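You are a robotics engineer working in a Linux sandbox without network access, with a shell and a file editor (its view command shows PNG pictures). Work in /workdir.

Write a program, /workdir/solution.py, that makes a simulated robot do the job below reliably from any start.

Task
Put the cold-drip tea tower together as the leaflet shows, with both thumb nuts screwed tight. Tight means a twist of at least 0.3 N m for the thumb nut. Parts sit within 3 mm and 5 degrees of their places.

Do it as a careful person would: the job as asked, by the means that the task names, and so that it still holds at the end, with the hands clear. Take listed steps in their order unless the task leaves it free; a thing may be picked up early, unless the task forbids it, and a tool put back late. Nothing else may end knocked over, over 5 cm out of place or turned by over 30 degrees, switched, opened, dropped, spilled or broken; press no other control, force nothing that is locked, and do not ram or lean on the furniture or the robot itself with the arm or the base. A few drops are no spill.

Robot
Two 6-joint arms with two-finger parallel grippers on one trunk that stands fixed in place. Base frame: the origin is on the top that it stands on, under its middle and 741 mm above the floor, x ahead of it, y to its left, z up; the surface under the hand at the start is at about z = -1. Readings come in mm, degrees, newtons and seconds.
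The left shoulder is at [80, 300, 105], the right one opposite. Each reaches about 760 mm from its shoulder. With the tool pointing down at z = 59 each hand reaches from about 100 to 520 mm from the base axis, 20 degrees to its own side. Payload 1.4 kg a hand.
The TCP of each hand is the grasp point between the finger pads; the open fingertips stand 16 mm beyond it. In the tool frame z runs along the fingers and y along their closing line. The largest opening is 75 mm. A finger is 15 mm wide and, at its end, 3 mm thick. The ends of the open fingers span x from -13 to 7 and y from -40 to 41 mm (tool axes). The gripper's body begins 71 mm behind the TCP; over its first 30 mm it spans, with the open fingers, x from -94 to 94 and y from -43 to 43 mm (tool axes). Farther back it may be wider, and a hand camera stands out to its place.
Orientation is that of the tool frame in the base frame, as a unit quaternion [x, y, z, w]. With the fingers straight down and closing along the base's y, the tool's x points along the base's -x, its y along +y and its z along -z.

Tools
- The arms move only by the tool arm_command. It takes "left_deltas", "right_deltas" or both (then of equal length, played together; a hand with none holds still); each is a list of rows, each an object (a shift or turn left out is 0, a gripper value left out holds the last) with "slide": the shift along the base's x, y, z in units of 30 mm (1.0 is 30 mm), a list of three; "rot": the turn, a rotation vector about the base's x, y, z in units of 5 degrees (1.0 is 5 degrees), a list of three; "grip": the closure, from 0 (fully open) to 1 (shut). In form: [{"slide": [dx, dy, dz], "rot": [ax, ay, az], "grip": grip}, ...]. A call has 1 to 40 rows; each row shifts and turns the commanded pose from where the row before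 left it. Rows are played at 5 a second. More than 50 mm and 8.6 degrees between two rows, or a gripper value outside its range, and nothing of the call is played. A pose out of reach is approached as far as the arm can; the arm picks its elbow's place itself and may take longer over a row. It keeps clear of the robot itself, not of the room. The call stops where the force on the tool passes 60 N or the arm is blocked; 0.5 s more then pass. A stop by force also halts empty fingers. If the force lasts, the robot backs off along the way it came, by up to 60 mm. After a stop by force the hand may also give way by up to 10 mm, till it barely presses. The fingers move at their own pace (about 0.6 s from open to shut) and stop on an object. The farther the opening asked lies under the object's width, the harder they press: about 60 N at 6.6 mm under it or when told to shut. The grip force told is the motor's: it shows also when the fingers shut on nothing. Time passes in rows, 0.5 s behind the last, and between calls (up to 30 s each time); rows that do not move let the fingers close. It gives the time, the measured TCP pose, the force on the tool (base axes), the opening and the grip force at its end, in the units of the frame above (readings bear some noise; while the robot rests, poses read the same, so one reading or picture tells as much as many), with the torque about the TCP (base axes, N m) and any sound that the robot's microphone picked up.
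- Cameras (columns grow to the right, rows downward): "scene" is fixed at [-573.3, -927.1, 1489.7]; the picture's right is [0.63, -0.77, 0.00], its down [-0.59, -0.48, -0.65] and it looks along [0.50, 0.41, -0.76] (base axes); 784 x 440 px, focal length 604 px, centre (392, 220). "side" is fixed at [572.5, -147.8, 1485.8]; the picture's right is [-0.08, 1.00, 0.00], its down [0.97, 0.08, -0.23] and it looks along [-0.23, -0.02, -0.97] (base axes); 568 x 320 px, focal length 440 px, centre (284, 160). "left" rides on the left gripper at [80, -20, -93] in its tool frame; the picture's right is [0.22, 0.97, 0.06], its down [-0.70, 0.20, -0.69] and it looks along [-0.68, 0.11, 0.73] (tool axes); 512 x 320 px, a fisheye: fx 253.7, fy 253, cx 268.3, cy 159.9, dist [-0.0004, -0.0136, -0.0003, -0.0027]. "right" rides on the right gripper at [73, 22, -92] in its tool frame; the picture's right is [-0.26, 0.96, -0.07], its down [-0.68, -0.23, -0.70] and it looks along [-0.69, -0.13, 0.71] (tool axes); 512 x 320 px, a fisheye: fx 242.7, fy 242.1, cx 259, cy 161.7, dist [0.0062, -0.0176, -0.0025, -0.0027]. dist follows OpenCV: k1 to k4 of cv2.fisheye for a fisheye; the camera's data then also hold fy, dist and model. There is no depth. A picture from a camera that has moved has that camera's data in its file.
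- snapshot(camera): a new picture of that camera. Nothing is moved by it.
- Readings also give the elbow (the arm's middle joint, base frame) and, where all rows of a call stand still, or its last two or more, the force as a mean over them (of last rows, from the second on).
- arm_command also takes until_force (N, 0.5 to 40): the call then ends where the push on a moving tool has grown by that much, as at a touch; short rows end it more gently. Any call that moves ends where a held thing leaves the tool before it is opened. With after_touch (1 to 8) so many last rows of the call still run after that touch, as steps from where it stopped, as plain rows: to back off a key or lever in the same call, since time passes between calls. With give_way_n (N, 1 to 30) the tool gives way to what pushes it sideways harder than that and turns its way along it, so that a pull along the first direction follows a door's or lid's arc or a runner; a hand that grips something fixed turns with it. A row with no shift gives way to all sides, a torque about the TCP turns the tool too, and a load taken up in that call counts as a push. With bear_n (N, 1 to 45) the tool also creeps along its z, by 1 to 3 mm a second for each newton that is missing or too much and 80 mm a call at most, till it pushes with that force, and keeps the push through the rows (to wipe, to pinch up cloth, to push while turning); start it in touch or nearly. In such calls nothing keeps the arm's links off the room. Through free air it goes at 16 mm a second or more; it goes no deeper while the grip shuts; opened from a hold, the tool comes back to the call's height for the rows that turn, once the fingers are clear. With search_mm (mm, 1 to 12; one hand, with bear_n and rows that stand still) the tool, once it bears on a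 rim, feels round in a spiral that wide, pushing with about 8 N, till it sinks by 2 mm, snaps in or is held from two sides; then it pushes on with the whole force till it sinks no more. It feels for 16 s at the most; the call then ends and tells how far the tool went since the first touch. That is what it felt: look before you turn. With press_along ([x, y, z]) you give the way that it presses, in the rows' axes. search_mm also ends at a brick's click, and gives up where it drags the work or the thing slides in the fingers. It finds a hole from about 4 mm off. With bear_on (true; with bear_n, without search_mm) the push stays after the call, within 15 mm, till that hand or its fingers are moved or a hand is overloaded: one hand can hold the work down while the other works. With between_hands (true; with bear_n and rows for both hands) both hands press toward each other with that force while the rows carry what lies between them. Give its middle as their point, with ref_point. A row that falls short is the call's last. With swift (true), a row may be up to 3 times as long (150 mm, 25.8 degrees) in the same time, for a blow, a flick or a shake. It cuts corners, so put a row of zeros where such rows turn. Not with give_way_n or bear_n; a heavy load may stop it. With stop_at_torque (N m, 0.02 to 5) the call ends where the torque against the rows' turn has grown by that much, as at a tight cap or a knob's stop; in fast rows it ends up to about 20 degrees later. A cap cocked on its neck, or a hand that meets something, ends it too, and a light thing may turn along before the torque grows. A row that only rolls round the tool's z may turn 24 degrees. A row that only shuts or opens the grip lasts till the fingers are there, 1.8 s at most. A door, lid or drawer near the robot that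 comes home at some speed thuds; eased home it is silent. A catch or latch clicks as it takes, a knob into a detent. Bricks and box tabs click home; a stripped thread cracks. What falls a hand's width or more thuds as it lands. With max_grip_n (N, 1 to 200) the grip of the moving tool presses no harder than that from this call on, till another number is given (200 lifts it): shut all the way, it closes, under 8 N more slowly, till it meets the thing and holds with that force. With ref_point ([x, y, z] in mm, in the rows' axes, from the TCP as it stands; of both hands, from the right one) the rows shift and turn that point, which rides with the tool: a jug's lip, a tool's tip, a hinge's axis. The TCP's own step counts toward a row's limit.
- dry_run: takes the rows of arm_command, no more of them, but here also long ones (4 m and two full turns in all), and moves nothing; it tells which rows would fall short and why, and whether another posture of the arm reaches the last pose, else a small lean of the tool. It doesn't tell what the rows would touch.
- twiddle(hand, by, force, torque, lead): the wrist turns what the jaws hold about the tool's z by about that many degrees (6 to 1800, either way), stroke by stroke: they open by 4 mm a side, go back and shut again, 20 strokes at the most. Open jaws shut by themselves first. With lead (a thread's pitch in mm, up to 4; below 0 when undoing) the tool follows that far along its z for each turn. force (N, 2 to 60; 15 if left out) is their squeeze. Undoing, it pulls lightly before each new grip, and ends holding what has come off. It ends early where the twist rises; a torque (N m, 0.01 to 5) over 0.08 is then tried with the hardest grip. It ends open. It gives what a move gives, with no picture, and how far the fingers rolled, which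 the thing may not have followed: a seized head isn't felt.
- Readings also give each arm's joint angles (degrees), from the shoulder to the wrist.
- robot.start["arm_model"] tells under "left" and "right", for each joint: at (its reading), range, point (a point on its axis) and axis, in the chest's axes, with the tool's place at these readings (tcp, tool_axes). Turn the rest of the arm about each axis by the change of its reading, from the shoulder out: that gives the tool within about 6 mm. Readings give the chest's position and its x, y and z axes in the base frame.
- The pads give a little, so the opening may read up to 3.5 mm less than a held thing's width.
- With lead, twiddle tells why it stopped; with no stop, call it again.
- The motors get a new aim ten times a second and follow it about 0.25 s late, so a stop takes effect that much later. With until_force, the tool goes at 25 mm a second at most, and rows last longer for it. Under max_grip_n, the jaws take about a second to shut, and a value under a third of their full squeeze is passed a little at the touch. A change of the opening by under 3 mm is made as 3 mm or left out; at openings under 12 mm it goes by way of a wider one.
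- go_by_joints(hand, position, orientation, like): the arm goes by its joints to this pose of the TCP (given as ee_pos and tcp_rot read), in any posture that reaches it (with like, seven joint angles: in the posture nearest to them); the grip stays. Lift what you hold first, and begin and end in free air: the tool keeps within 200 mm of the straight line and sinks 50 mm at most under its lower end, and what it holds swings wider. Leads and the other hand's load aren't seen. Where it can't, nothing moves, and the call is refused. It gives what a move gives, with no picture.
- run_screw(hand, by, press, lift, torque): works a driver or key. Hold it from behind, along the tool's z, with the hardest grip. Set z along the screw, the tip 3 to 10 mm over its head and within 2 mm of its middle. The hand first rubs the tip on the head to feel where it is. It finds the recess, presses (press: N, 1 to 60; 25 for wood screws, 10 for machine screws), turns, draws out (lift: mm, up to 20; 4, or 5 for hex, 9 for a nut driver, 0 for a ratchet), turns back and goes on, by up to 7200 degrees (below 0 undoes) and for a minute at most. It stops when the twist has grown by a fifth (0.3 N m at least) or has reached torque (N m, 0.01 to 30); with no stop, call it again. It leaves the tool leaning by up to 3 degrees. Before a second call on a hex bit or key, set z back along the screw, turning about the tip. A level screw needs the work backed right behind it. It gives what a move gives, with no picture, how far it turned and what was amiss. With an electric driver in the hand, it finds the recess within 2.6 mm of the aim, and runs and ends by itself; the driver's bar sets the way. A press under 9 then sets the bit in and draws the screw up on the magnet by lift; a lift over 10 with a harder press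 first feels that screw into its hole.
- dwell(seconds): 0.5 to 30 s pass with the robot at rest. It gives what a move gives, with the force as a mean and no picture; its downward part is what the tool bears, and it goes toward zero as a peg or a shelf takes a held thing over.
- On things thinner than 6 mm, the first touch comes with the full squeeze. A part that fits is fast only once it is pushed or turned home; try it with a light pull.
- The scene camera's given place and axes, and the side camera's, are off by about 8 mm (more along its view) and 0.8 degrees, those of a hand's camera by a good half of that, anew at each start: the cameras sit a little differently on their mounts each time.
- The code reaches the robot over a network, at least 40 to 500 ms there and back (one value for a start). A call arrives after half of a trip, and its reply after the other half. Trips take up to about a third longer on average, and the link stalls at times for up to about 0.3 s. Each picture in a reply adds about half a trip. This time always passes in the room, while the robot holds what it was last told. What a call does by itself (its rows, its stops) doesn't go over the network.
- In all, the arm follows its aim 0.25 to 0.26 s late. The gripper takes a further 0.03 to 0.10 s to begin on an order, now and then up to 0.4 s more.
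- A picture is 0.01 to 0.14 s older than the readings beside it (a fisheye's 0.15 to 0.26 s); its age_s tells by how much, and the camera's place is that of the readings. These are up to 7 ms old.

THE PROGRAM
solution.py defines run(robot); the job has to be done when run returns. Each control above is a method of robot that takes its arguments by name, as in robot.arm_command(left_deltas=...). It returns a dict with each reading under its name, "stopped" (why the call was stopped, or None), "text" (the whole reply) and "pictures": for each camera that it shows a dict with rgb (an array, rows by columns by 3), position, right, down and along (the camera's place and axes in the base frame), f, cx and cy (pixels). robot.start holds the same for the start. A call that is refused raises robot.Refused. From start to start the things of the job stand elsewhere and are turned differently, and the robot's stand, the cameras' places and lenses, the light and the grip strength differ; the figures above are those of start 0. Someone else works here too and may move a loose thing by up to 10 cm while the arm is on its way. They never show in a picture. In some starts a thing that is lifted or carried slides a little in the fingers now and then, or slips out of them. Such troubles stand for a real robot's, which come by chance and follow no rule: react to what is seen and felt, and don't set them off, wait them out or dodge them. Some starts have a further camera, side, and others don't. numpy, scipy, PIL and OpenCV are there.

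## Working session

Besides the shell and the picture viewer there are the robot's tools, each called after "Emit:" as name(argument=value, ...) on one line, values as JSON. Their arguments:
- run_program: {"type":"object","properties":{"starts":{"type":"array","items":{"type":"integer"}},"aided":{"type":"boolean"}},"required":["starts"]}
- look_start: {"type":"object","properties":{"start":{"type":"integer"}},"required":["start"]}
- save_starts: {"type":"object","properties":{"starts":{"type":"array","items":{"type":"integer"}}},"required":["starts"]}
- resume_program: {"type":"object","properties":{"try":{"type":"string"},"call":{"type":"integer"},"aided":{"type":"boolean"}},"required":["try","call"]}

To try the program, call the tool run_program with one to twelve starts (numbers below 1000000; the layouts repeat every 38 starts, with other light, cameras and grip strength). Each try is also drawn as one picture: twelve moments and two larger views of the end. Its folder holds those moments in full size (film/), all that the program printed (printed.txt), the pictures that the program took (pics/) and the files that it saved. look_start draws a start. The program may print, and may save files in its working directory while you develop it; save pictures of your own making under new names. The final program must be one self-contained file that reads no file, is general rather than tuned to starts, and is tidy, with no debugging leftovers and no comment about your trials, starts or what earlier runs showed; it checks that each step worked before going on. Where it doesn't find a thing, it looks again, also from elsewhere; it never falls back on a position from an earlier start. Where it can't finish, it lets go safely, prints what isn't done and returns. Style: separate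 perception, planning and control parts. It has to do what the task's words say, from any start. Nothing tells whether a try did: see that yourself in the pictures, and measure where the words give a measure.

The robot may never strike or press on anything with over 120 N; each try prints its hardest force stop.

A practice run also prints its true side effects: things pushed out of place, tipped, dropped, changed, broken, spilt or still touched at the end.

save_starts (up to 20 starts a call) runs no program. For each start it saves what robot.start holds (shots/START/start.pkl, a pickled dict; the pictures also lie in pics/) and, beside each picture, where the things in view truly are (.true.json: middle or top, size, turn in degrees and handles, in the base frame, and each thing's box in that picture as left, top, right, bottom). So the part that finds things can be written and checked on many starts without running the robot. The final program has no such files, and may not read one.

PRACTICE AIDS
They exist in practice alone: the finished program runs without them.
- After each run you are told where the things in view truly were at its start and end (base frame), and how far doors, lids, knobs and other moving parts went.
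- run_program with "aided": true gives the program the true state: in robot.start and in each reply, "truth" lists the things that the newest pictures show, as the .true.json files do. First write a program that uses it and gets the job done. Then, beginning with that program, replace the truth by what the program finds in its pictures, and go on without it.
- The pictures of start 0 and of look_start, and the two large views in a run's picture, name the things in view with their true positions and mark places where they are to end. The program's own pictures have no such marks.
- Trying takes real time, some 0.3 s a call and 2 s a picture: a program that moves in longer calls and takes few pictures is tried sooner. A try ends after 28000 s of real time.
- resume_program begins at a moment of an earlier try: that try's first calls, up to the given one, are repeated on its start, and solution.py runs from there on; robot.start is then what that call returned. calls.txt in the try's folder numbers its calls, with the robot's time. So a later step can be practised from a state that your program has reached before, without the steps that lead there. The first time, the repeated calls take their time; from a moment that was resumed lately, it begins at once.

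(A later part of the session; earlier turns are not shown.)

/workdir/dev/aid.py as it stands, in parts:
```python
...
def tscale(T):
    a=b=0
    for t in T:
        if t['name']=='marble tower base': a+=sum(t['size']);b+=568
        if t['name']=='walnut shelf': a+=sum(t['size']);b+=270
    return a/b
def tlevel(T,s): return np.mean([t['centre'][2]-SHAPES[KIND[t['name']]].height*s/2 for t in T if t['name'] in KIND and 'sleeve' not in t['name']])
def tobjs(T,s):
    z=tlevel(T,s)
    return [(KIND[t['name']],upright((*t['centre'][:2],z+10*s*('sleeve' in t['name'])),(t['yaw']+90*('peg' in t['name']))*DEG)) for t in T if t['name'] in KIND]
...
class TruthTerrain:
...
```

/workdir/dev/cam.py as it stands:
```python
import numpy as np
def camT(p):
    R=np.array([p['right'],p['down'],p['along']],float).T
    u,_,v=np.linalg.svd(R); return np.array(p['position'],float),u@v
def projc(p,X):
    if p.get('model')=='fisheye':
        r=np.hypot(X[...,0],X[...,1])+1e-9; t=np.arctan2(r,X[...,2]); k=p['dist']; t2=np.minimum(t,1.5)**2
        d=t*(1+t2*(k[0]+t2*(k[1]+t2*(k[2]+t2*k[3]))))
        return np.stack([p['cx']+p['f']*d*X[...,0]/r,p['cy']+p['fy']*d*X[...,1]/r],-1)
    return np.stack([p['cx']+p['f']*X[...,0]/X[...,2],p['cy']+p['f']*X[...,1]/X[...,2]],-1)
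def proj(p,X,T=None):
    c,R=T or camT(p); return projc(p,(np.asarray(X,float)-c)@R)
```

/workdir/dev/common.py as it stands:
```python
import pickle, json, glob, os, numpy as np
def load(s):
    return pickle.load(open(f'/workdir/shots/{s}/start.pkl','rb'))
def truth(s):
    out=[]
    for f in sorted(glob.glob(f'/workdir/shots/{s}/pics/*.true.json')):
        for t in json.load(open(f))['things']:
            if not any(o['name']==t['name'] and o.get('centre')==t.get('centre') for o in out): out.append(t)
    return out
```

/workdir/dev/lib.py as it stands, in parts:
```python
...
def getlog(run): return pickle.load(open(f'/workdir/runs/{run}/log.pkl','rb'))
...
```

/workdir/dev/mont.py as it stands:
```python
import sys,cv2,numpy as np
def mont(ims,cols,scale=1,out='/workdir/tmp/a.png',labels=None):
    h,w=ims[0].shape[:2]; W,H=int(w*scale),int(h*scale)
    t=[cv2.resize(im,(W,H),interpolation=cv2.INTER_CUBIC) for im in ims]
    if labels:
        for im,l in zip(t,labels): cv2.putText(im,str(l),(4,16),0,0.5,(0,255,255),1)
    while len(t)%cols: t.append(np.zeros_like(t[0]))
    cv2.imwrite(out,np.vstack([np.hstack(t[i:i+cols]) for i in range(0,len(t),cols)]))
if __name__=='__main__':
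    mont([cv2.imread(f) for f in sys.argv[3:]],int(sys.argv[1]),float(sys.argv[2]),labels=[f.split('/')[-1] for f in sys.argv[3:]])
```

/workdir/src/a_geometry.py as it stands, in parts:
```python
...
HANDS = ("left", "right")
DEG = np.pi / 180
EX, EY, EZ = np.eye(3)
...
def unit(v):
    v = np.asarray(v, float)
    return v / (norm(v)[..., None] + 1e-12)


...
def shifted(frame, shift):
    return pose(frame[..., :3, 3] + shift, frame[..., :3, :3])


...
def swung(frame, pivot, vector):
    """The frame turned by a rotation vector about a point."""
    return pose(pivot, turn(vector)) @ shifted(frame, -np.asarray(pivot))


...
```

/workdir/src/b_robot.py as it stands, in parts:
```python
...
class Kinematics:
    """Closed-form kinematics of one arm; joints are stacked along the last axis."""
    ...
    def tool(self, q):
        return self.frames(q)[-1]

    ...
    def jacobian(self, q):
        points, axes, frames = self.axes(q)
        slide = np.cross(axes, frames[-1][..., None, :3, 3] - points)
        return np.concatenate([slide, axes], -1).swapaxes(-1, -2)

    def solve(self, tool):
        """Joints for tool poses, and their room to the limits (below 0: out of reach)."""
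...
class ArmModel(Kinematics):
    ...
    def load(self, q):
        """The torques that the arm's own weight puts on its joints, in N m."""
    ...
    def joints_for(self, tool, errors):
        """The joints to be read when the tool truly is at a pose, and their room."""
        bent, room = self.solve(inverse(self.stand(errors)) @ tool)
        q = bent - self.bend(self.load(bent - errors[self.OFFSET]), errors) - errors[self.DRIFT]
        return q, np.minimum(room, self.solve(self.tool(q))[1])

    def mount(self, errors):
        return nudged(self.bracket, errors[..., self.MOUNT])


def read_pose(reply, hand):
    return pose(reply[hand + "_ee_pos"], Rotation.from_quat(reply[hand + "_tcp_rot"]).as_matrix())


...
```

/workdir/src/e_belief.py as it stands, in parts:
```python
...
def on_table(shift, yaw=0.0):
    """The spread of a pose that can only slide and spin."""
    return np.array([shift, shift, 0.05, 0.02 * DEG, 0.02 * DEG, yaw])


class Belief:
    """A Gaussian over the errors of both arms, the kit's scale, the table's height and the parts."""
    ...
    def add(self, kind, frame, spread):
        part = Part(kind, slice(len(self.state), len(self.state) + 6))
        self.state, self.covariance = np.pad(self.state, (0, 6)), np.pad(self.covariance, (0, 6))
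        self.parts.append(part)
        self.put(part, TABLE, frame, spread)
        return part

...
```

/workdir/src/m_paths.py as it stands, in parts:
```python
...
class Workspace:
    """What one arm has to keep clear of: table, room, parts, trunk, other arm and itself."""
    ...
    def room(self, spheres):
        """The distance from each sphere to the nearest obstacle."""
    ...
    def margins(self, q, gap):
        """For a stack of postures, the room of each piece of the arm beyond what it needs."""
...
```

```bash
cd /workdir/dev && cat > st3.py <<'E'
from lib import *
L=getlog(sys.argv[1]); h=sys.argv[2]; K=Kinematics(h); pq=None
for i,(n,k,o) in list(enumerate(L))[int(sys.argv[3]):int(sys.argv[4])]:
    if n=='arm_command' and h+'_deltas' in k and 'cmd' in o:
        q=K.solve(read_pose(o,h))[0]; qc=K.solve(o['cmd'])[0]; W=np.r_[np.array(o[h+'_wrist_force'])/1000,o[h+'_moment']]
        f=lambda v:' '.join('%5.2f'%x for x in np.clip(v,-9,9))
        if pq is not None: print(i,len(k[h+'_deltas']),'dc',f((qc-pc)/DEG),'| dq',f((q-pq)/DEG),'| e',f((qc-q)/DEG),'| t',f(-K.jacobian(q).T@W))
        pq,pc=q,qc
E
python st3.py 014_start1 left 146 180; python st3.py 014_start1 left 191 212;  python st3.py 014_start1 left 272 300
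```

```text
148 3 dc  0.27 -0.84  2.10 -2.04 -0.05  0.20 | dq  0.24 -0.81  2.15 -1.42  0.04  0.38 | e  0.30  0.24 -0.55 -0.63  0.39  0.28 | t -0.21 -0.09  1.04  1.06  0.07 -0.05
149 1 dc  0.14  0.39 -0.28 -0.13  0.04 -0.13 | dq  0.22  0.28 -0.43  0.14  0.13  0.07 | e  0.22  0.35 -0.41 -0.91  0.30  0.09 | t  0.16 -0.44 -0.96 -0.73 -0.06  0.09
150 1 dc -0.00  0.04  0.12 -0.25 -0.11 -0.21 | dq  0.08  0.07  0.19 -0.38 -0.02 -0.02 | e  0.14  0.32 -0.48 -0.78  0.21 -0.10 | t -0.11  0.47  0.94  0.58  0.03  0.00
151 1 dc -0.10 -0.02 -0.12  0.03 -0.08 -0.18 | dq -0.12  0.12 -0.36  0.13 -0.13 -0.07 | e  0.15  0.18 -0.23 -0.88  0.26 -0.21 | t  0.15 -0.94 -1.57 -1.01 -0.01  0.05
152 1 dc -0.10 -0.17  0.26 -0.08  0.09 -0.08 | dq -0.05 -0.05  0.28 -0.28  0.12  0.07 | e  0.10  0.06 -0.24 -0.68  0.23 -0.36 | t  0.03  0.43  0.92  0.64 -0.06 -0.03
154 1 dc -0.11 -0.24  0.02  0.26 -0.39 -0.16 | dq -0.22  0.06 -0.17  0.15 -0.58 -0.22 | e  0.21 -0.24 -0.06 -0.57  0.43 -0.30 | t -0.12 -0.89 -0.71 -0.12  0.10 -0.07
155 1 dc  0.09 -0.05 -0.00  0.25  0.50  0.15 | dq  0.31 -0.27  0.01  0.21  0.52 -0.01 | e -0.01 -0.03 -0.07 -0.52  0.40 -0.14 | t  0.30 -1.34 -2.57 -1.67 -0.01  0.09
156 1 dc -0.01  0.25 -0.01 -0.03 -0.13  0.16 | dq -0.07  0.15 -0.23  0.25 -0.06  0.08 | e  0.04  0.08  0.15 -0.80  0.34 -0.05 | t  0.03  0.36  0.22 -0.02 -0.00 -0.01
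157 1 dc -0.02  0.07  0.17 -0.35 -0.04  0.06 | dq -0.32  0.02  0.35 -0.23 -0.24 -0.10 | e  0.34  0.13 -0.04 -0.92  0.54  0.11 | t -0.18  0.48  0.62  0.26  0.04 -0.04
158 1 dc  0.15  0.05 -0.16 -0.06  0.22  0.19 | dq  0.16  0.16 -0.21 -0.06  0.03  0.03 | e  0.34  0.02  0.02 -0.92  0.72  0.27 | t  0.27 -1.05 -1.92 -1.25 -0.05  0.05
160 1 dc  0.14 -0.47  0.29 -0.01  0.06  0.21 | dq  0.35 -0.45  0.31 -0.11  0.55  0.25 | e  0.12 -0.00  0.00 -0.82  0.23  0.23 | t  0.10 -0.31  0.53  0.74 -0.04  0.01
161 1 dc -0.24  0.44 -0.30  0.31 -0.52 -0.12 | dq -0.26  0.41 -0.29  0.36 -0.47  0.03 | e  0.14  0.03 -0.01 -0.87  0.18  0.08 | t -0.25  0.24  1.19  0.99  0.09 -0.04
162 1 dc -0.20 -0.03 -0.03 -0.18  0.08 -0.17 | dq -0.41  0.05 -0.31  0.00 -0.11 -0.05 | e  0.35 -0.05  0.27 -1.06  0.38 -0.04 | t -0.27 -1.27 -2.12 -1.29  0.22 -0.04
163 1 dc  0.31 -0.09  0.26 -0.12  0.22 -0.10 | dq  0.11 -0.12  0.20 -0.09 -0.16 -0.08 | e  0.54 -0.02  0.33 -1.09  0.77 -0.06 | t  0.08  0.04  0.26  0.24 -0.03  0.02
165 1 dc  0.34 -0.04 -0.00  0.12  0.04 -0.11 | dq  0.71 -0.40  0.83 -0.20  0.33 -0.20 | e  0.17  0.34 -0.51 -0.77  0.48  0.03 | t  0.31  0.31  1.45  1.19 -0.15  0.02
166 1 dc -0.42  0.45 -0.68  0.46 -0.07  0.28 | dq -0.45  0.49 -0.94  0.35 -0.04  0.08 | e  0.21  0.30 -0.25 -0.67  0.45  0.22 | t  0.06 -0.95 -1.81 -1.19  0.02  0.05
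167 1 dc -0.15  0.04  0.05 -0.06  0.01  0.17 | dq  0.03  0.00  0.05 -0.13  0.04  0.18 | e  0.03  0.34 -0.26 -0.59  0.42  0.21 | t -0.12 -0.77 -1.38 -0.88  0.12  0.06
168 1 dc -0.15  0.04 -0.02  0.10 -0.03 -0.07 | dq -0.21  0.09 -0.02  0.03 -0.07 -0.07 | e  0.09  0.30 -0.26 -0.52  0.46  0.21 | t  0.00 -0.98 -1.76 -1.15  0.06  0.06
170 6 dc -0.08 -1.62  4.18 -2.68 -0.26 -0.11 | dq  0.04 -1.16  3.71 -2.24  0.03  0.08 | e -0.03 -0.16  0.20 -0.96  0.18  0.02 | t -0.24  0.15  1.30  1.16  0.12 -0.07
172 10 dc -0.20 -3.44  9.00 -8.98 -0.38 -0.16 | dq -0.19 -3.49  9.00 -9.00 -0.24 -0.02 | e -0.04 -0.11  0.31 -0.70  0.04 -0.12 | t -0.32  0.52  2.34  1.82  0.16 -0.09
174 10 dc -0.05 -2.03  9.00 -8.90 -0.09 -0.22 | dq -0.08 -2.08  9.00 -9.00 -0.19 -0.08 | e -0.00 -0.06  0.11 -0.50  0.14 -0.26 | t -0.37  0.24  1.52  1.14  0.12 -0.04
176 6 dc  0.19 -0.69  5.67 -5.18  0.24 -0.13 | dq  0.06 -0.71  5.54 -5.27  0.08 -0.04 | e  0.13 -0.05  0.24 -0.41  0.30 -0.34 | t  0.08  1.03  1.33  0.49 -0.06  0.02
178 1 dc  0.00  0.00  0.00  0.00  0.00  0.00 | dq  0.01 -0.44  0.64 -0.33 -0.07 -0.07 | e  0.12  0.39 -0.40 -0.07  0.37 -0.27 | t -0.07  0.10  1.07  0.83  0.06 -0.07
179 9 dc  2.83 -8.46  4.68  4.50  1.80  2.41 | dq  2.90 -8.02  4.16  4.30  1.93  1.70 | e  0.05 -0.06  0.12  0.13  0.25  0.44 | t -0.17  0.35  1.18  0.82  0.08  0.02
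193 3 dc  0.09 -2.40  5.64 -3.94  0.27  0.14 | dq  0.06 -2.18  5.62 -3.39  0.50  0.48 | e -0.02 -0.19  0.12 -1.11  0.36  0.22 | t -0.76  1.58  2.85  2.69  0.24 -0.09
194 1 dc  0.10  0.02 -0.13 -0.35 -0.07 -0.17 | dq -0.02  0.23 -1.04  0.18 -0.10 -0.01 | e  0.10 -0.39  1.03 -1.64  0.38  0.06 | t  0.21 -1.52 -2.53 -2.35 -0.00  0.05
195 1 dc  0.10 -0.14  0.66 -0.38  0.03 -0.14 | dq  0.12 -0.24  0.95 -0.39  0.01  0.02 | e  0.08 -0.30  0.75 -1.63  0.41 -0.10 | t -0.43  0.37  0.92  0.96  0.13 -0.02
196 1 dc  0.11  0.04 -0.03 -0.19  0.02 -0.17 | dq  0.14  0.08 -0.11 -0.03  0.16 -0.04 | e  0.05 -0.35  0.82 -1.79  0.26 -0.22 | t  0.65 -1.20 -1.93 -1.79 -0.13  0.11
197 1 dc  0.02 -0.05  0.06 -0.04 -0.18 -0.11 | dq -0.02  0.03 -0.09 -0.02 -0.08 -0.44 | e  0.08 -0.43  0.98 -1.82  0.16  0.11 | t -0.02  0.10 -0.04 -0.13  0.01 -0.00
199 1 dc  0.08 -0.09  0.05 -0.11 -0.10  0.46 | dq  0.13 -0.10  0.24 -0.18  0.02  0.29 | e  0.03 -0.42  0.78 -1.75  0.04  0.28 | t -0.09 -0.79 -1.04 -0.86  0.02  0.03
200 1 dc -0.08 -0.01 -0.03  0.01 -0.06  0.05 | dq  0.00  0.00  0.00  0.00  0.00  0.00 | e -0.05 -0.43  0.76 -1.74 -0.02  0.33 | t  0.52 -1.02 -1.18 -0.89 -0.18  0.10
201 1 dc -0.08 -0.01 -0.03  0.00 -0.06  0.05 | dq -0.11 -0.40  1.14 -0.74 -0.15  0.40 | e -0.02 -0.04 -0.41 -1.00  0.08 -0.03 | t  0.15  0.90  1.83  1.79 -0.08 -0.03
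202 1 dc -0.09  0.44 -0.86  0.89  0.14 -0.44 | dq -0.03 -0.16 -0.15 -0.04  0.08 -0.14 | e -0.08  0.56 -1.12 -0.07  0.14 -0.33 | t  0.21  0.08  0.84  1.05 -0.04 -0.06
203 1 dc -0.08  0.36 -0.63  0.54  0.04 -0.25 | dq -0.20  0.73 -1.51  1.04 -0.02 -0.41 | e  0.04  0.19 -0.24 -0.58  0.19 -0.16 | t -0.56  0.35  1.40  1.64  0.18 -0.13
205 1 dc  0.10 -0.22  0.36 -0.50  0.20  0.39 | dq  0.07 -0.05 -0.17 -0.05  0.09  0.07 | e  0.07  0.01  0.29 -1.03  0.30  0.16 | t  0.14  0.74  1.12  0.98 -0.06  0.06
206 1 dc  0.07 -0.14  0.44 -0.29 -0.03  0.13 | dq  0.13 -0.05  0.57 -0.06 -0.03  0.06 | e  0.01 -0.08  0.16 -1.25  0.30  0.22 | t -0.08  0.12  1.22  1.53  0.08 -0.06
207 1 dc  0.08 -0.06  0.02 -0.15  0.01  0.05 | dq  0.10  0.10 -0.24  0.11  0.17  0.03 | e -0.01 -0.24  0.42 -1.51  0.14  0.25 | t  0.40 -1.20 -1.46 -1.14 -0.07  0.09
208 1 dc -0.04 -0.11  0.19 -0.20 -0.20  0.02 | dq -0.26 -0.15  0.18 -0.18 -0.46 -0.08 | e  0.20 -0.20  0.42 -1.53  0.40  0.34 | t  0.34 -1.40 -1.90 -1.60 -0.07  0.08
209 1 dc -0.02 -0.00  0.06 -0.09  0.32  0.12 | dq  0.02 -0.17  0.78 -0.56  0.21  0.10 | e  0.17 -0.04 -0.30 -1.06  0.50  0.36 | t -0.59  0.66  1.93  2.09  0.19 -0.07
211 5 dc -0.01 -2.37  6.20 -3.33 -0.15 -0.22 | dq  0.03 -2.22  5.83 -3.38  0.14  0.10 | e  0.13 -0.18  0.07 -1.01  0.21  0.04 | t -0.44  1.08  2.46  2.36  0.10 -0.12
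274 4 dc  0.07 -0.81  2.72 -2.30  0.12 -0.10 | dq  0.35 -1.24  3.53 -2.26  0.54  0.02 | e -0.04 -0.19  0.11 -0.86  0.27 -0.30 | t  0.07  0.53  1.25  0.88 -0.01 -0.02
275 1 dc  0.03  0.28 -0.40  0.01 -0.29 -0.07 | dq -0.13 -0.05  0.07 -0.27 -0.29 -0.41 | e  0.12  0.13 -0.37 -0.58  0.27  0.05 | t -0.25 -0.07  0.89  0.93  0.10 -0.05
276 1 dc  0.04  0.24 -0.37  0.32  0.06  0.40 | dq  0.09  0.00 -0.26 -0.06  0.14  0.10 | e  0.06  0.37 -0.48 -0.20  0.19  0.34 | t  0.21  0.08  1.04  1.02 -0.14  0.01
277 1 dc  0.05  0.19 -0.18  0.39 -0.12  0.27 | dq -0.08  0.42 -0.47  0.36 -0.21  0.20 | e  0.19  0.14 -0.19 -0.17  0.29  0.42 | t -0.15 -1.27 -2.67 -1.85  0.11 -0.08
279 2 dc -0.16 -0.67  1.44 -1.12 -0.04 -0.11 | dq -0.03 -0.36  1.02 -0.67  0.03  0.12 | e  0.06 -0.17  0.23 -0.62  0.22  0.19 | t -0.16  1.13  2.28  1.53  0.01 -0.03
281 2 dc -0.14 -0.27  0.97 -0.44 -0.02 -0.04 | dq -0.28 -0.40  1.22 -1.05 -0.25 -0.13 | e  0.20 -0.04 -0.03 -0.01  0.45  0.28 | t -0.36  0.45  2.10  1.84  0.13 -0.07
283 2 dc  0.15  0.09  0.14  0.61  0.10  0.02 | dq  0.43 -0.04  0.47 -0.28  0.23  0.12 | e -0.09  0.10 -0.36  0.88  0.32  0.18 | t  0.00  0.48  1.66  1.36 -0.04  0.05
285 2 dc -0.00 -0.14  0.43  0.24 -0.07 -0.12 | dq -0.10  0.01 -0.04  0.08 -0.15 -0.05 | e  0.01 -0.05  0.12  1.04  0.40  0.11 | t  0.29 -1.13 -1.89 -1.09 -0.04  0.01
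287 3 dc  0.01 -0.29  1.16 -0.68 -0.04 -0.11 | dq  0.05 -0.34  1.08 -0.81  0.09 -0.08 | e -0.03  0.00  0.20  1.17  0.26  0.08 | t  0.39 -0.08 -1.19 -0.94 -0.09 -0.03
289 3 dc -0.11  0.43  0.26  0.69 -0.26 -0.06 | dq -0.06 -0.20  0.44 -0.30  0.11  0.07 | e -0.07  0.64  0.02  2.17 -0.10 -0.04 | t  0.24  3.46  3.70  1.28 -0.15 -0.01
291 1 dc  0.00  0.08 -0.42 -0.22  0.01  0.00 | dq -0.09  0.15 -0.30  0.22 -0.12  0.05 | e  0.02  0.56 -0.10  1.73  0.02 -0.09 | t  0.30  1.91  1.61  0.17 -0.17  0.06
292 1 dc  0.00  0.00  0.00  0.00  0.00  0.00 | dq  0.05 -0.06 -0.06 -0.05  0.04 -0.07 | e -0.03  0.62 -0.04  1.78 -0.02 -0.02 | t -0.15  0.14  0.18  0.11  0.08 -0.05
294 5 dc  1.02 -9.00  9.00 -9.00  1.44 -1.97 | dq  0.80 -9.00  9.00 -9.00  0.82 -1.83 | e  0.20 -0.37  0.44 -0.88  0.60 -0.16 | t -0.09  0.41  1.43  0.94  0.06 -0.02
295 8 dc -9.00  8.65 -9.00  9.00 -9.00 -9.00 | dq -9.00  7.95 -8.62  9.00 -9.00 -9.00 | e -0.08  0.32 -0.21  0.14 -0.43 -0.39 | t -0.08  0.71  0.91  0.33  0.11 -0.07
297 1 dc  0.01  0.04 -0.13 -0.04 -0.17 -0.14 | dq  0.14  0.48 -0.59  0.23 -0.06 -0.16 | e -0.21 -0.12  0.24 -0.13 -0.54 -0.36 | t -1.05 -0.98 -2.28 -1.40  0.23 -0.23
298 1 dc  0.00 -0.32  0.35 -0.29 -0.06 -0.01 | dq -0.28 -0.33  0.48 -0.05 -0.47 -0.23 | e  0.07 -0.10  0.11 -0.37 -0.13 -0.15 | t  0.40  0.53  2.00  1.35 -0.09  0.08
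299 1 dc  0.18  0.10 -0.10 -0.23  0.46  0.25 | dq  0.26  0.09 -0.10 -0.03  0.21  0.05 | e -0.01 -0.09  0.12 -0.57  0.12  0.05 | t  0.23  0.07  0.55  0.40 -0.06  0.03
```

```bash
cd /workdir/dev && cat >> lib.py <<'E'
def world(st):
    s0=load(st); T=truth(st); b=Belief(s0); s=tscale(T); b.state[60]=s; b.state[61]=tlevel(T,s)
    for k,F in tobjs(T,s): b.add(k,F,on_table(1))
    return s0,T,b,TruthTerrain(T)
E
cat > p3.py <<'E'
from lib import *
def rising(tool,mount,foot):
    eye=(tool@mount)[:3,3]; axis=np.cross(unit((tool[:3,3]-foot)*[1,1,0]),EZ); tilt=np.arccos(-tool[2,2])
    rise=np.linspace(0,350-eye[2],16)[1:]
    return np.array([shifted(swung(tool,eye,axis*max(45*DEG-tilt,0)*np.clip((h+eye[2]-265)/85,0,1)),h*EZ) for h in rise])
for st in range(38):
    s0,T,b,ter=world(st); J={h:b.models[h].rest_joints for h in HANDS}; line='%2d'%st
    for h in HANDS:
        t=b.tool(h,J[h]); R=rising(t,b.mount(h),b.models[h].foot); q,room=b.joints_for(h,R); sp=Workspace(b,ter,h,J); m=(sp.margins(np.r_[[J[h]],q],75)+sp.NEEDED)[:,:4].min(1)
        line+=' | %s tilt %2.0f room %3.0f clear %3.0f min %3.0f end %s'%(t[:3,3].round(),np.arccos(-t[2,2])/DEG,room.min()/DEG,m[0],m.min(),R[-1,:3,3].round())
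    print(line)
E
python p3.py
```

```text
 0 | [396. 297. 132.] tilt  0 room  -6 clear  33 min  33 end [440. 297. 338.] | [ 399. -298.  131.] tilt  1 room  -6 clear  24 min  24 end [ 442. -298.  337.]
 1 | [399. 298. 132.] tilt  1 room  -6 clear  41 min  41 end [440. 297. 341.] | [ 397. -298.  131.] tilt  0 room  -5 clear  19 min  19 end [ 441. -297.  338.]
 2 | [397. 297. 133.] tilt  0 room  -6 clear  92 min  92 end [440. 297. 337.] | [ 232. -501.  131.] tilt  0 room   1 clear  68 min  68 end [ 262. -536.  331.]
 3 | [158. 540. 132.] tilt  0 room   1 clear 118 min 118 end [178. 586. 320.] | [ 399. -298.  131.] tilt  1 room  -6 clear   5 min   5 end [ 441. -297.  339.]
 4 | [399. 297. 132.] tilt  0 room  -5 clear  30 min  30 end [442. 297. 340.] | [ 398. -298.  131.] tilt  0 room  -5 clear  39 min  39 end [ 440. -298.  343.]
 5 | [399. 297. 132.] tilt  0 room  -6 clear  36 min  36 end [441. 297. 337.] | [ 398. -297.  131.] tilt  0 room  -5 clear -26 min -26 end [ 441. -297.  340.]
 6 | [398. 298. 133.] tilt  0 room  -6 clear  63 min  63 end [438. 297. 342.] | [ 397. -298.  132.] tilt  0 room  -5 clear  11 min  11 end [ 440. -297.  340.]
 7 | [398. 298. 126.] tilt  0 room  -5 clear  75 min  75 end [441. 297. 338.] | [ 399. -298.  131.] tilt  0 room  -5 clear   0 min   0 end [ 442. -297.  339.]
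 8 | [398. 297. 131.] tilt  0 room  -5 clear  37 min  37 end [440. 297. 341.] | [ 307. -298.  130.] tilt  0 room   0 clear  13 min  13 end [ 348. -298.  342.]
 9 | [400. 297. 119.] tilt  1 room  -6 clear  73 min  73 end [441. 297. 339.] | [ 399. -298.  131.] tilt  0 room  -5 clear  -3 min  -3 end [ 441. -298.  341.]
10 | [397. 298. 133.] tilt  0 room  -5 clear  69 min  69 end [441. 297. 338.] | [ 398. -297.  131.] tilt  0 room  -6 clear  42 min  42 end [ 439. -297.  342.]
11 | [399. 297. 124.] tilt  1 room  -5 clear   3 min   3 end [442. 297. 339.] | [ 400. -297.  131.] tilt  1 room  -5 clear -28 min -28 end [ 442. -297.  339.]
12 | [398. 297. 132.] tilt  0 room  -6 clear  91 min  91 end [441. 297. 338.] | [ 398. -297.  131.] tilt  0 room  -6 clear  13 min  13 end [ 440. -297.  339.]
13 | [398. 298. 134.] tilt  0 room  -5 clear 118 min 118 end [441. 298. 339.] | [ 399. -297.  131.] tilt  1 room  -6 clear   9 min   9 end [ 440. -297.  344.]
14 | [398. 297. 132.] tilt  0 room  -7 clear  27 min  27 end [438. 297. 341.] | [ 396. -298.  131.] tilt  0 room  -5 clear -10 min -10 end [ 440. -297.  340.]
15 | [397. 297. 133.] tilt  0 room  -7 clear  84 min  84 end [439. 297. 338.] | [ 398. -297.  131.] tilt  0 room  -5 clear -49 min -49 end [ 441. -297.  341.]
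16 | [399. 297. 133.] tilt  0 room  -6 clear  39 min  39 end [442. 297. 336.] | [ 397. -298.  131.] tilt  0 room  -6 clear   1 min   1 end [ 439. -297.  342.]
17 | [398. 297. 133.] tilt  1 room  -6 clear  79 min  79 end [441. 297. 338.] | [ 398. -297.  132.] tilt  0 room  -7 clear  33 min  33 end [ 438. -297.  342.]
18 | [397. 297. 132.] tilt  0 room  -5 clear 112 min 100 end [442. 297. 337.] | [ 399. -298.  131.] tilt  1 room  -6 clear  43 min  43 end [ 439. -297.  343.]
19 | [399. 297. 126.] tilt  1 room  -6 clear  58 min  58 end [441. 297. 339.] | [ 398. -297.  131.] tilt  1 room  -5 clear -19 min -19 end [ 443. -297.  337.]
20 | [398. 300. 132.] tilt  0 room  -5 clear  45 min  45 end [442. 300. 338.] | [ 399. -297.  131.] tilt  1 room  -5 clear -17 min -17 end [ 441. -297.  342.]
21 | [399. 297. 132.] tilt  0 room  -5 clear  75 min  75 end [442. 297. 341.] | [ 398. -298.  131.] tilt  0 room  -6 clear  27 min  27 end [ 439. -297.  341.]
22 | [399. 297. 132.] tilt  1 room  -6 clear  55 min  55 end [440. 297. 342.] | [ 398. -298.  131.] tilt  0 room  -6 clear -15 min -15 end [ 440. -297.  340.]
23 | [398. 297. 134.] tilt  0 room  -6 clear  70 min  70 end [441. 297. 338.] | [ 398. -298.  131.] tilt  0 room  -7 clear  34 min  34 end [ 440. -297.  338.]
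24 | [399. 297. 123.] tilt  1 room  -5 clear  85 min  85 end [441. 297. 343.] | [ 397. -297.  131.] tilt  0 room  -7 clear -25 min -25 end [ 438. -297.  340.]
25 | [398. 298. 133.] tilt  0 room  -5 clear  66 min  66 end [442. 297. 338.] | [ 397. -298.  131.] tilt  0 room  -5 clear  -1 min  -1 end [ 440. -297.  341.]
26 | [399. 297. 125.] tilt  1 room  -6 clear 110 min 110 end [441. 297. 337.] | [ 397. -298.  131.] tilt  0 room  -5 clear  27 min  27 end [ 439. -297.  343.]
27 | [399. 297. 132.] tilt  0 room  -6 clear  82 min  82 end [441. 297. 339.] | [ 399. -298.  131.] tilt  1 room  -6 clear  27 min  27 end [ 440. -298.  341.]
28 | [400. 297. 121.] tilt  1 room  -6 clear  21 min  21 end [442. 297. 337.] | [ 398. -297.  131.] tilt  0 room  -5 clear  30 min  30 end [ 439. -297.  343.]
29 | [397. 298. 133.] tilt  0 room  -7 clear  44 min  44 end [438. 297. 339.] | [ 399. -298.  131.] tilt  1 room  -6 clear -21 min -21 end [ 441. -297.  341.]
30 | [399. 297. 123.] tilt  1 room  -5 clear  63 min  63 end [441. 297. 341.] | [ 399. -297.  131.] tilt  1 room  -6 clear -28 min -28 end [ 439. -297.  343.]
31 | [399. 297. 131.] tilt  1 room  -5 clear  79 min  79 end [442. 296. 339.] | [ 399. -297.  131.] tilt  1 room  -5 clear  15 min  15 end [ 442. -297.  339.]
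32 | [399. 297. 132.] tilt  1 room  -6 clear  46 min  46 end [440. 297. 342.] | [ 398. -298.  131.] tilt  0 room  -6 clear  -1 min  -1 end [ 440. -298.  340.]
33 | [399. 297. 124.] tilt  0 room  -5 clear  85 min  85 end [443. 297. 336.] | [ 400. -297.  125.] tilt  1 room  -6 clear   6 min   6 end [ 439. -297.  343.]
34 | [399. 297. 123.] tilt  0 room  -6 clear  61 min  61 end [439. 297. 343.] | [ 398. -298.  131.] tilt  0 room  -6 clear -18 min -18 end [ 437. -298.  344.]
35 | [399. 297. 113.] tilt  1 room  -6 clear  85 min  85 end [441. 297. 338.] | [ 399. -297.  131.] tilt  1 room  -5 clear  15 min  15 end [ 442. -297.  341.]
36 | [398. 297. 133.] tilt  0 room  -6 clear 120 min 120 end [440. 297. 341.] | [ 399. -298.  131.] tilt  0 room  -5 clear  15 min  15 end [ 441. -297.  341.]
37 | [398. 297. 133.] tilt  0 room  -6 clear  41 min  41 end [439. 296. 343.] | [ 399. -298.  131.] tilt  1 room  -6 clear  45 min  45 end [ 440. -298.  343.]
```

```bash
cd /workdir && wc -l src/*.py dev/*.py && cat src/a_geometry.py src/b_robot.py
```

```text
   126 src/a_geometry.py
   185 src/b_robot.py
   245 src/c_kit.py
   104 src/d_pictures.py
   117 src/e_belief.py
   239 src/f_tracking.py
   152 src/m_paths.py
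   124 src/n_plans.py
   160 src/s_control.py
    91 src/t_job.py
    26 dev/aid.py
    58 dev/ba0.py
    12 dev/cam.py
     9 dev/common.py
    25 dev/crops.py
    32 dev/e1.py
    20 dev/e2.py
    10 dev/e3.py
    16 dev/e4.py
    16 dev/e5.py
    14 dev/e6.py
    34 dev/err0.py
     6 dev/err1.py
    12 dev/err2.py
    17 dev/fg0.py
    16 dev/fg1.py
    21 dev/fg2.py
    79 dev/fit0.py
    18 dev/fr0.py
     4 dev/fr1.py
     7 dev/fr2.py
    78 dev/h3.py
    23 dev/harness.py
    57 dev/harness2.py
    34 dev/kin.py
    29 dev/lib.py
    10 dev/mont.py
    13 dev/p1.py
    26 dev/p2.py
    11 dev/p3.py
     5 dev/pr.py
    13 dev/re0.py
    13 dev/st.py
     6 dev/st2.py
     8 dev/st3.py
    17 dev/t1.py
  2338 total
"""Assembles the cold-drip tea tower with two arms.

Units are mm, radians and newtons.  Poses are 4x4 matrices in the base frame.
The file has these parts: geometry, models (robot and kit), perception,
planning, control, and the job itself.
"""
import collections
import copy
import functools
import itertools
import time

import cv2
import numpy as np
from scipy import ndimage
from scipy.spatial.transform import Rotation

HANDS = ("left", "right")
DEG = np.pi / 180
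EX, EY, EZ = np.eye(3)


class Trouble(Exception):
    """A step could not be done or did not work."""


def other_hand(hand):
    return HANDS[1 - HANDS.index(hand)]


# =============================================================================
# Geometry
# =============================================================================

def norm(v):
    return np.sqrt(np.einsum("...i,...i", v, v))


def unit(v):
    v = np.asarray(v, float)
    return v / (norm(v)[..., None] + 1e-12)


def wrap(angle, period=2 * np.pi):
    return (angle + period / 2) % period - period / 2


def corner_distance(a, b):
    """The signed distance to a corner, from those to its two faces."""
    return np.hypot(np.maximum(a, 0), np.maximum(b, 0)) + np.minimum(np.maximum(a, b), 0)


def turn(vector):
    """Rotation matrices of rotation vectors."""
    v = np.asarray(vector, float)
    angle = norm(v)[..., None, None] + 1e-12
    k = np.zeros(v.shape[:-1] + (3, 3))
    k[..., 2, 1], k[..., 0, 2], k[..., 1, 0] = v[..., 0], v[..., 1], v[..., 2]
    k = (k - k.swapaxes(-1, -2)) / angle
    return np.eye(3) + np.sin(angle) * k + (1 - np.cos(angle)) * (k @ k)


def turn_about(axis, angle):
    return turn(np.multiply.outer(angle, axis))


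def turn_vector(rotation):
    return Rotation.from_matrix(rotation).as_rotvec()


def pose(position=(0, 0, 0), rotation=np.eye(3)):
    position, rotation = np.asarray(position, float), np.asarray(rotation)
    shape = np.broadcast_shapes(position.shape[:-1], rotation.shape[:-2])
    out = np.zeros(shape + (4, 4))
    out[..., :3, :3], out[..., :3, 3], out[..., 3, 3] = rotation, position, 1
    return out


def upright(position, yaw=0.0):
    return pose(position, turn_about(EZ, yaw))


def inverse(frame):
    back = frame[..., :3, :3].swapaxes(-1, -2)
    return pose(-(back @ frame[..., :3, 3:])[..., 0], back)


def apply(frame, points):
    """Maps a point (3) or points (n, 3) by one frame or by a stack of frames."""
    points = np.asarray(points, float)
    if points.ndim == 1:
        return frame[..., :3, :3] @ points + frame[..., :3, 3]
    return points @ frame[..., :3, :3].swapaxes(-1, -2) + frame[..., None, :3, 3]


def shifted(frame, shift):
    return pose(frame[..., :3, 3] + shift, frame[..., :3, :3])


def nudged(frame, step):
    """The frame shifted by step[:3] and turned by step[3:] about its own origin."""
    return pose(frame[..., :3, 3] + step[..., :3], turn(step[..., 3:]) @ frame[..., :3, :3])


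def step_between(start, end):
    """The step for which nudged(start, step) is end."""
    return np.r_[end[:3, 3] - start[:3, 3], turn_vector(end[:3, :3] @ start[:3, :3].T)]


def swung(frame, pivot, vector):
    """The frame turned by a rotation vector about a point."""
    return pose(pivot, turn(vector)) @ shifted(frame, -np.asarray(pivot))


def yaw_of(frame):
    return np.arctan2(frame[1, 0], frame[0, 0])


def lean_of(frame):
    return np.arccos(np.clip(frame[2, 2], -1, 1))


def tool_rotation(heading, tilt, roll=0.0):
    """Fingers pointing down, then tilted up towards a heading; they close level at roll 0."""
    down = np.diag([-1.0, 1.0, -1.0])
    return turn_about(EZ, heading) @ turn_about(-EY, tilt) @ down @ turn_about(EZ, roll)


# =============================================================================
# Model of the robot
# =============================================================================

class Kinematics:
    """Closed-form kinematics of one arm; joints are stacked along the last axis."""

    SHOULDER = np.array([20.0, 0.0, 105.0])
    UPPER_ARM = np.array([0.0, 0.0, 264.0])
    FOREARM = np.array([245.0, 0.0, 60.0])
    WRIST = np.array([0.0, 0.0, -74.0])
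    TOOL = np.array([44.0, 0.0, 166.3])
    FLIP = np.diag([-1.0, 1.0, -1.0])
    LOW = np.array([-146, -86, 4, -87, -80, -116]) * DEG
    HIGH = np.array([146, 116, 172, 87, 80, 116]) * DEG

    def __init__(self, hand):
        self.foot = np.array([60.0, 300.0 if hand == "left" else -300.0, 0.0])

    def frames(self, q):
        """Frames of upper arm, forearm, wrist, hand motor and tool."""
        q = np.moveaxis(np.asarray(q, float), -1, 0)
        swivel = turn_about(EZ, q[0])
        upper = swivel @ turn_about(EY, q[1])
        fore = swivel @ turn_about(EY, q[1] + q[2] - np.pi / 2)
        wrist = swivel @ turn_about(EY, q[1] + q[2] + q[3] - np.pi)
        motor = wrist @ turn_about(-EX, q[4])
        tool = motor @ turn_about(-EZ, q[5]) @ self.FLIP
        shoulder = self.foot + swivel @ self.SHOULDER
        elbow = shoulder + upper @ self.UPPER_ARM
        hinge = elbow + fore @ self.FOREARM
        centre = hinge + wrist @ self.WRIST
        return (pose(shoulder, upper), pose(elbow, fore), pose(hinge, wrist),
                pose(centre, motor), pose(centre + tool @ self.TOOL, tool))

    def tool(self, q):
        return self.frames(q)[-1]

    def axes(self, q):
        """A point on each joint's axis, the axes, and the links' frames."""
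        upper, fore, wrist, motor, tool = frames = self.frames(q)
        zero = 0 * tool[..., :3, 3]
        points = [self.foot + zero] + [f[..., :3, 3] for f in (upper, fore, wrist, motor, motor)]
        axes = [EZ + zero] + 3 * [upper[..., :3, 1]] + [-wrist[..., :3, 0], tool[..., :3, 2]]
        return np.stack(points, -2), np.stack(axes, -2), frames

    def jacobian(self, q):
        points, axes, frames = self.axes(q)
        slide = np.cross(axes, frames[-1][..., None, :3, 3] - points)
        return np.concatenate([slide, axes], -1).swapaxes(-1, -2)

    def solve(self, tool):
        """Joints for tool poses, and their room to the limits (below 0: out of reach)."""
        rotation = tool[..., :3, :3]
        centre = tool[..., :3, 3] - rotation @ self.TOOL - self.foot
        swivel = np.arctan2(centre[..., 1], centre[..., 0])
        m = turn_about(EZ, -swivel) @ rotation @ self.FLIP
        pitch = np.arctan2(m[..., 0, 2], m[..., 2, 2])
        side = np.arcsin(np.clip(m[..., 1, 2], -1, 1))
        roll = -np.arctan2(m[..., 1, 0], m[..., 1, 1])
        radius = np.hypot(centre[..., 0], centre[..., 1])
        out = radius - self.SHOULDER[0] - self.WRIST[2] * np.sin(pitch)
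        up = centre[..., 2] - self.SHOULDER[2] - self.WRIST[2] * np.cos(pitch)
        a, b = norm(self.UPPER_ARM), norm(self.FOREARM)
        cosine = (out ** 2 + up ** 2 - a * a - b * b) / (2 * a * b)
        bend = np.arccos(np.clip(cosine, -1, 1))
        lift = np.arctan2(out, up) - np.arctan2(b * np.sin(bend), a + b * np.cos(bend))
        elbow = bend + np.arctan2(self.FOREARM[2], self.FOREARM[0])
        q = np.stack([swivel, lift, elbow, wrap(pitch + np.pi - lift - elbow), side, roll], -1)
        room = np.minimum(q - self.LOW, self.HIGH - q).min(-1)
        room = np.minimum(room, (bend - 12 * DEG) / 2 - np.maximum(cosine - 1, 0))
        return q, np.minimum(room, (radius - 70) / 200)


class ArmModel(Kinematics):
    """Where tool and camera truly are, given the joints as read and the arm's errors."""

    OFFSET, FLEX, STAND, MOUNT, DRIFT = (slice(i, i + 6) for i in range(0, 30, 6))
    USUAL = np.r_[np.zeros(6), np.array([0, 0.05, 0.05, 0.36, 0.38, 0]) * DEG,
                  0, 0, 0, 0, -0.95 * DEG, 0, np.zeros(12)]
    SPREAD = np.r_[np.array([0.6, 0.6, 0.7, 2.2, 1.8, 1.8]) * DEG,
                   np.array([0, 0.015, 0.03, 0.06, 0.12, 0]) * DEG,
                   3, 3, 3, np.array([0.15, 0.35, 0.05]) * DEG,
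                   6, 3, 6, np.array([0.3, 0.3, 0.2]) * DEG,
                   np.array([0.07, 0.05, 0.05, 0.09, 0.1, 0.1]) * DEG]
    PLAY = np.array([0.12, 0, 0, 0.11, 0.13, 0.03]) * DEG
    MASSES = [(1.47, (0, 0, 130)), (0.98, (122, 0, 54)), (0.47, (54, 0, -60)),
              (0.40, (0, 0, -5)), (0.65, (-35, 0, -95))]

    def __init__(self, hand, start):
        super().__init__(hand)
        self.rest = read_pose(start, hand)
        self.rest_joints = self.solve(self.rest)[0]
        self.rest_load = self.load(self.rest_joints)
        self.bracket = inverse(self.rest) @ camera_pose(start["pictures"][hand])

    def load(self, q):
        """The torques that the arm's own weight puts on its joints, in N m."""
        points, axes, frames = self.axes(q)
        torque = np.zeros(np.shape(q))
        for i, ((mass, centre), frame) in enumerate(zip(self.MASSES, frames)):
            lever = apply(frame, centre)[..., None, :] - points
            twist = lever[..., 0] * axes[..., 1] - lever[..., 1] * axes[..., 0]
            torque[..., :i + 2] += 0.00981 * mass * twist[..., :i + 2]
        return torque

    def bend(self, load, errors):
        return errors[..., self.OFFSET] + errors[..., self.FLEX] * load + self.PLAY * np.tanh(load / 0.05)

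    def stand(self, errors):
        """The arm's own frame, which is set so that the TCP reads about true at rest."""
        tip = self.tool(self.rest_joints + self.bend(self.rest_load, errors))[..., :3, 3]
        return nudged(pose(self.rest[:3, 3]), errors[..., self.STAND]) @ pose(-tip)

    def true_frames(self, q, errors):
        stand = self.stand(errors)
        bent = q + self.bend(self.load(q), errors) + errors[..., self.DRIFT]
        return [stand @ frame for frame in self.frames(bent)]

    def joints_for(self, tool, errors):
        """The joints to be read when the tool truly is at a pose, and their room."""
        bent, room = self.solve(inverse(self.stand(errors)) @ tool)
        q = bent - self.bend(self.load(bent - errors[self.OFFSET]), errors) - errors[self.DRIFT]
        return q, np.minimum(room, self.solve(self.tool(q))[1])

    def mount(self, errors):
        return nudged(self.bracket, errors[..., self.MOUNT])


def read_pose(reply, hand):
    return pose(reply[hand + "_ee_pos"], Rotation.from_quat(reply[hand + "_tcp_rot"]).as_matrix())


def camera_pose(picture):
    axes = np.array([picture["right"], picture["down"], picture["along"]], float).T
    return pose(picture["position"], Rotation.from_matrix(axes).as_matrix())


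def beads(start, end, radius, count):
    """Spheres (x, y, z, r) along a line."""
    return np.c_[np.linspace(start, end, count), np.broadcast_to(radius, count)]


TRUNK_BODY = np.r_[beads((0, 0, 0), (0, 0, 60), 70, 2), beads((0, 0, 120), (0, 0, 760), 38, 17)]
UPPER_ARM_BODY = beads((0, 0, 10), (0, 0, 264), [52, 42, 36, 36, 36, 42, 52], 7)
FOREARM_BODY = beads((20, 0, 50), (245, 0, 60), [48, 36, 33, 33, 33, 33, 36, 44], 8)
WRIST_BODY = np.array([[30, 0, -30, 36], [60, 0, -74, 42.0]])
PALM_BODY = np.r_[beads((-44, 0, -172), (-44, 0, -105), 35, 4),
                  beads((-5, -38, -84), (-5, 38, -84), 15, 5),
                  beads((-44, -32, -86), (-44, 32, -86), 18, 3),
                  beads((-83, -38, -84), (-83, 38, -84), 15, 5)]
FINGER_BODY = np.concatenate([
    beads((6 - r, r, z), (far, r, z), r, 3) for z, r, far in
    ((15, 1.5, -3), (10, 2, -7), (4, 2.5, -12), (-4, 3.2, -19), (-13, 4.2, -26),
     (-24, 6.5, -34), (-37, 9.5, -43), (-56, 14, -58))])
ROUGH_HAND_BODY = np.array([[0, 0, -10, 50], [-40, 0, -75, 75], [-44, 0, -160, 40], [70, 0, -105, 55.0]])
FINGER_OUTLINE = np.array([[-57.6, 2.7, -43], [-25.2, 0.4, -7], [-5.7, -0.4, 13.6], [3.8, 0.1, 16.4],
                           [6, 2.6, 16.7], [6.3, 7.6, -12.3], [6.1, 25, -53.5], [1.4, 27.1, -61.7]])
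PAD = np.array([-2.0, 0.0, 6.0])


def both_fingers(rows, gap):
    """Points or spheres of one finger, repeated for the two fingers at an opening."""
    one, other = rows.copy(), rows.copy()
    one[:, 1], other[:, 1] = rows[:, 1] + gap / 2, -rows[:, 1] - gap / 2
    return np.r_[one, other]


def hand_body(gap, camera):
    """Spheres, in the tool frame, that cover fingers, palm, camera and its stalk."""
    housing = apply(camera, (0, 0, -12))
    return np.r_[both_fingers(FINGER_BODY, gap), PALM_BODY, [[*housing, 16]],
                 beads((-10, 0, -125), housing, 7, 7)]


def moved(frame, spheres):
    centres = apply(frame, spheres[:, :3])
    return np.concatenate([centres, np.broadcast_to(spheres[:, 3:], centres.shape[:-1] + (1,))], -1)


def arm_body(frames):
    links = UPPER_ARM_BODY, FOREARM_BODY, WRIST_BODY
    return np.concatenate([moved(frame, link) for frame, link in zip(frames, links)], -2)
```

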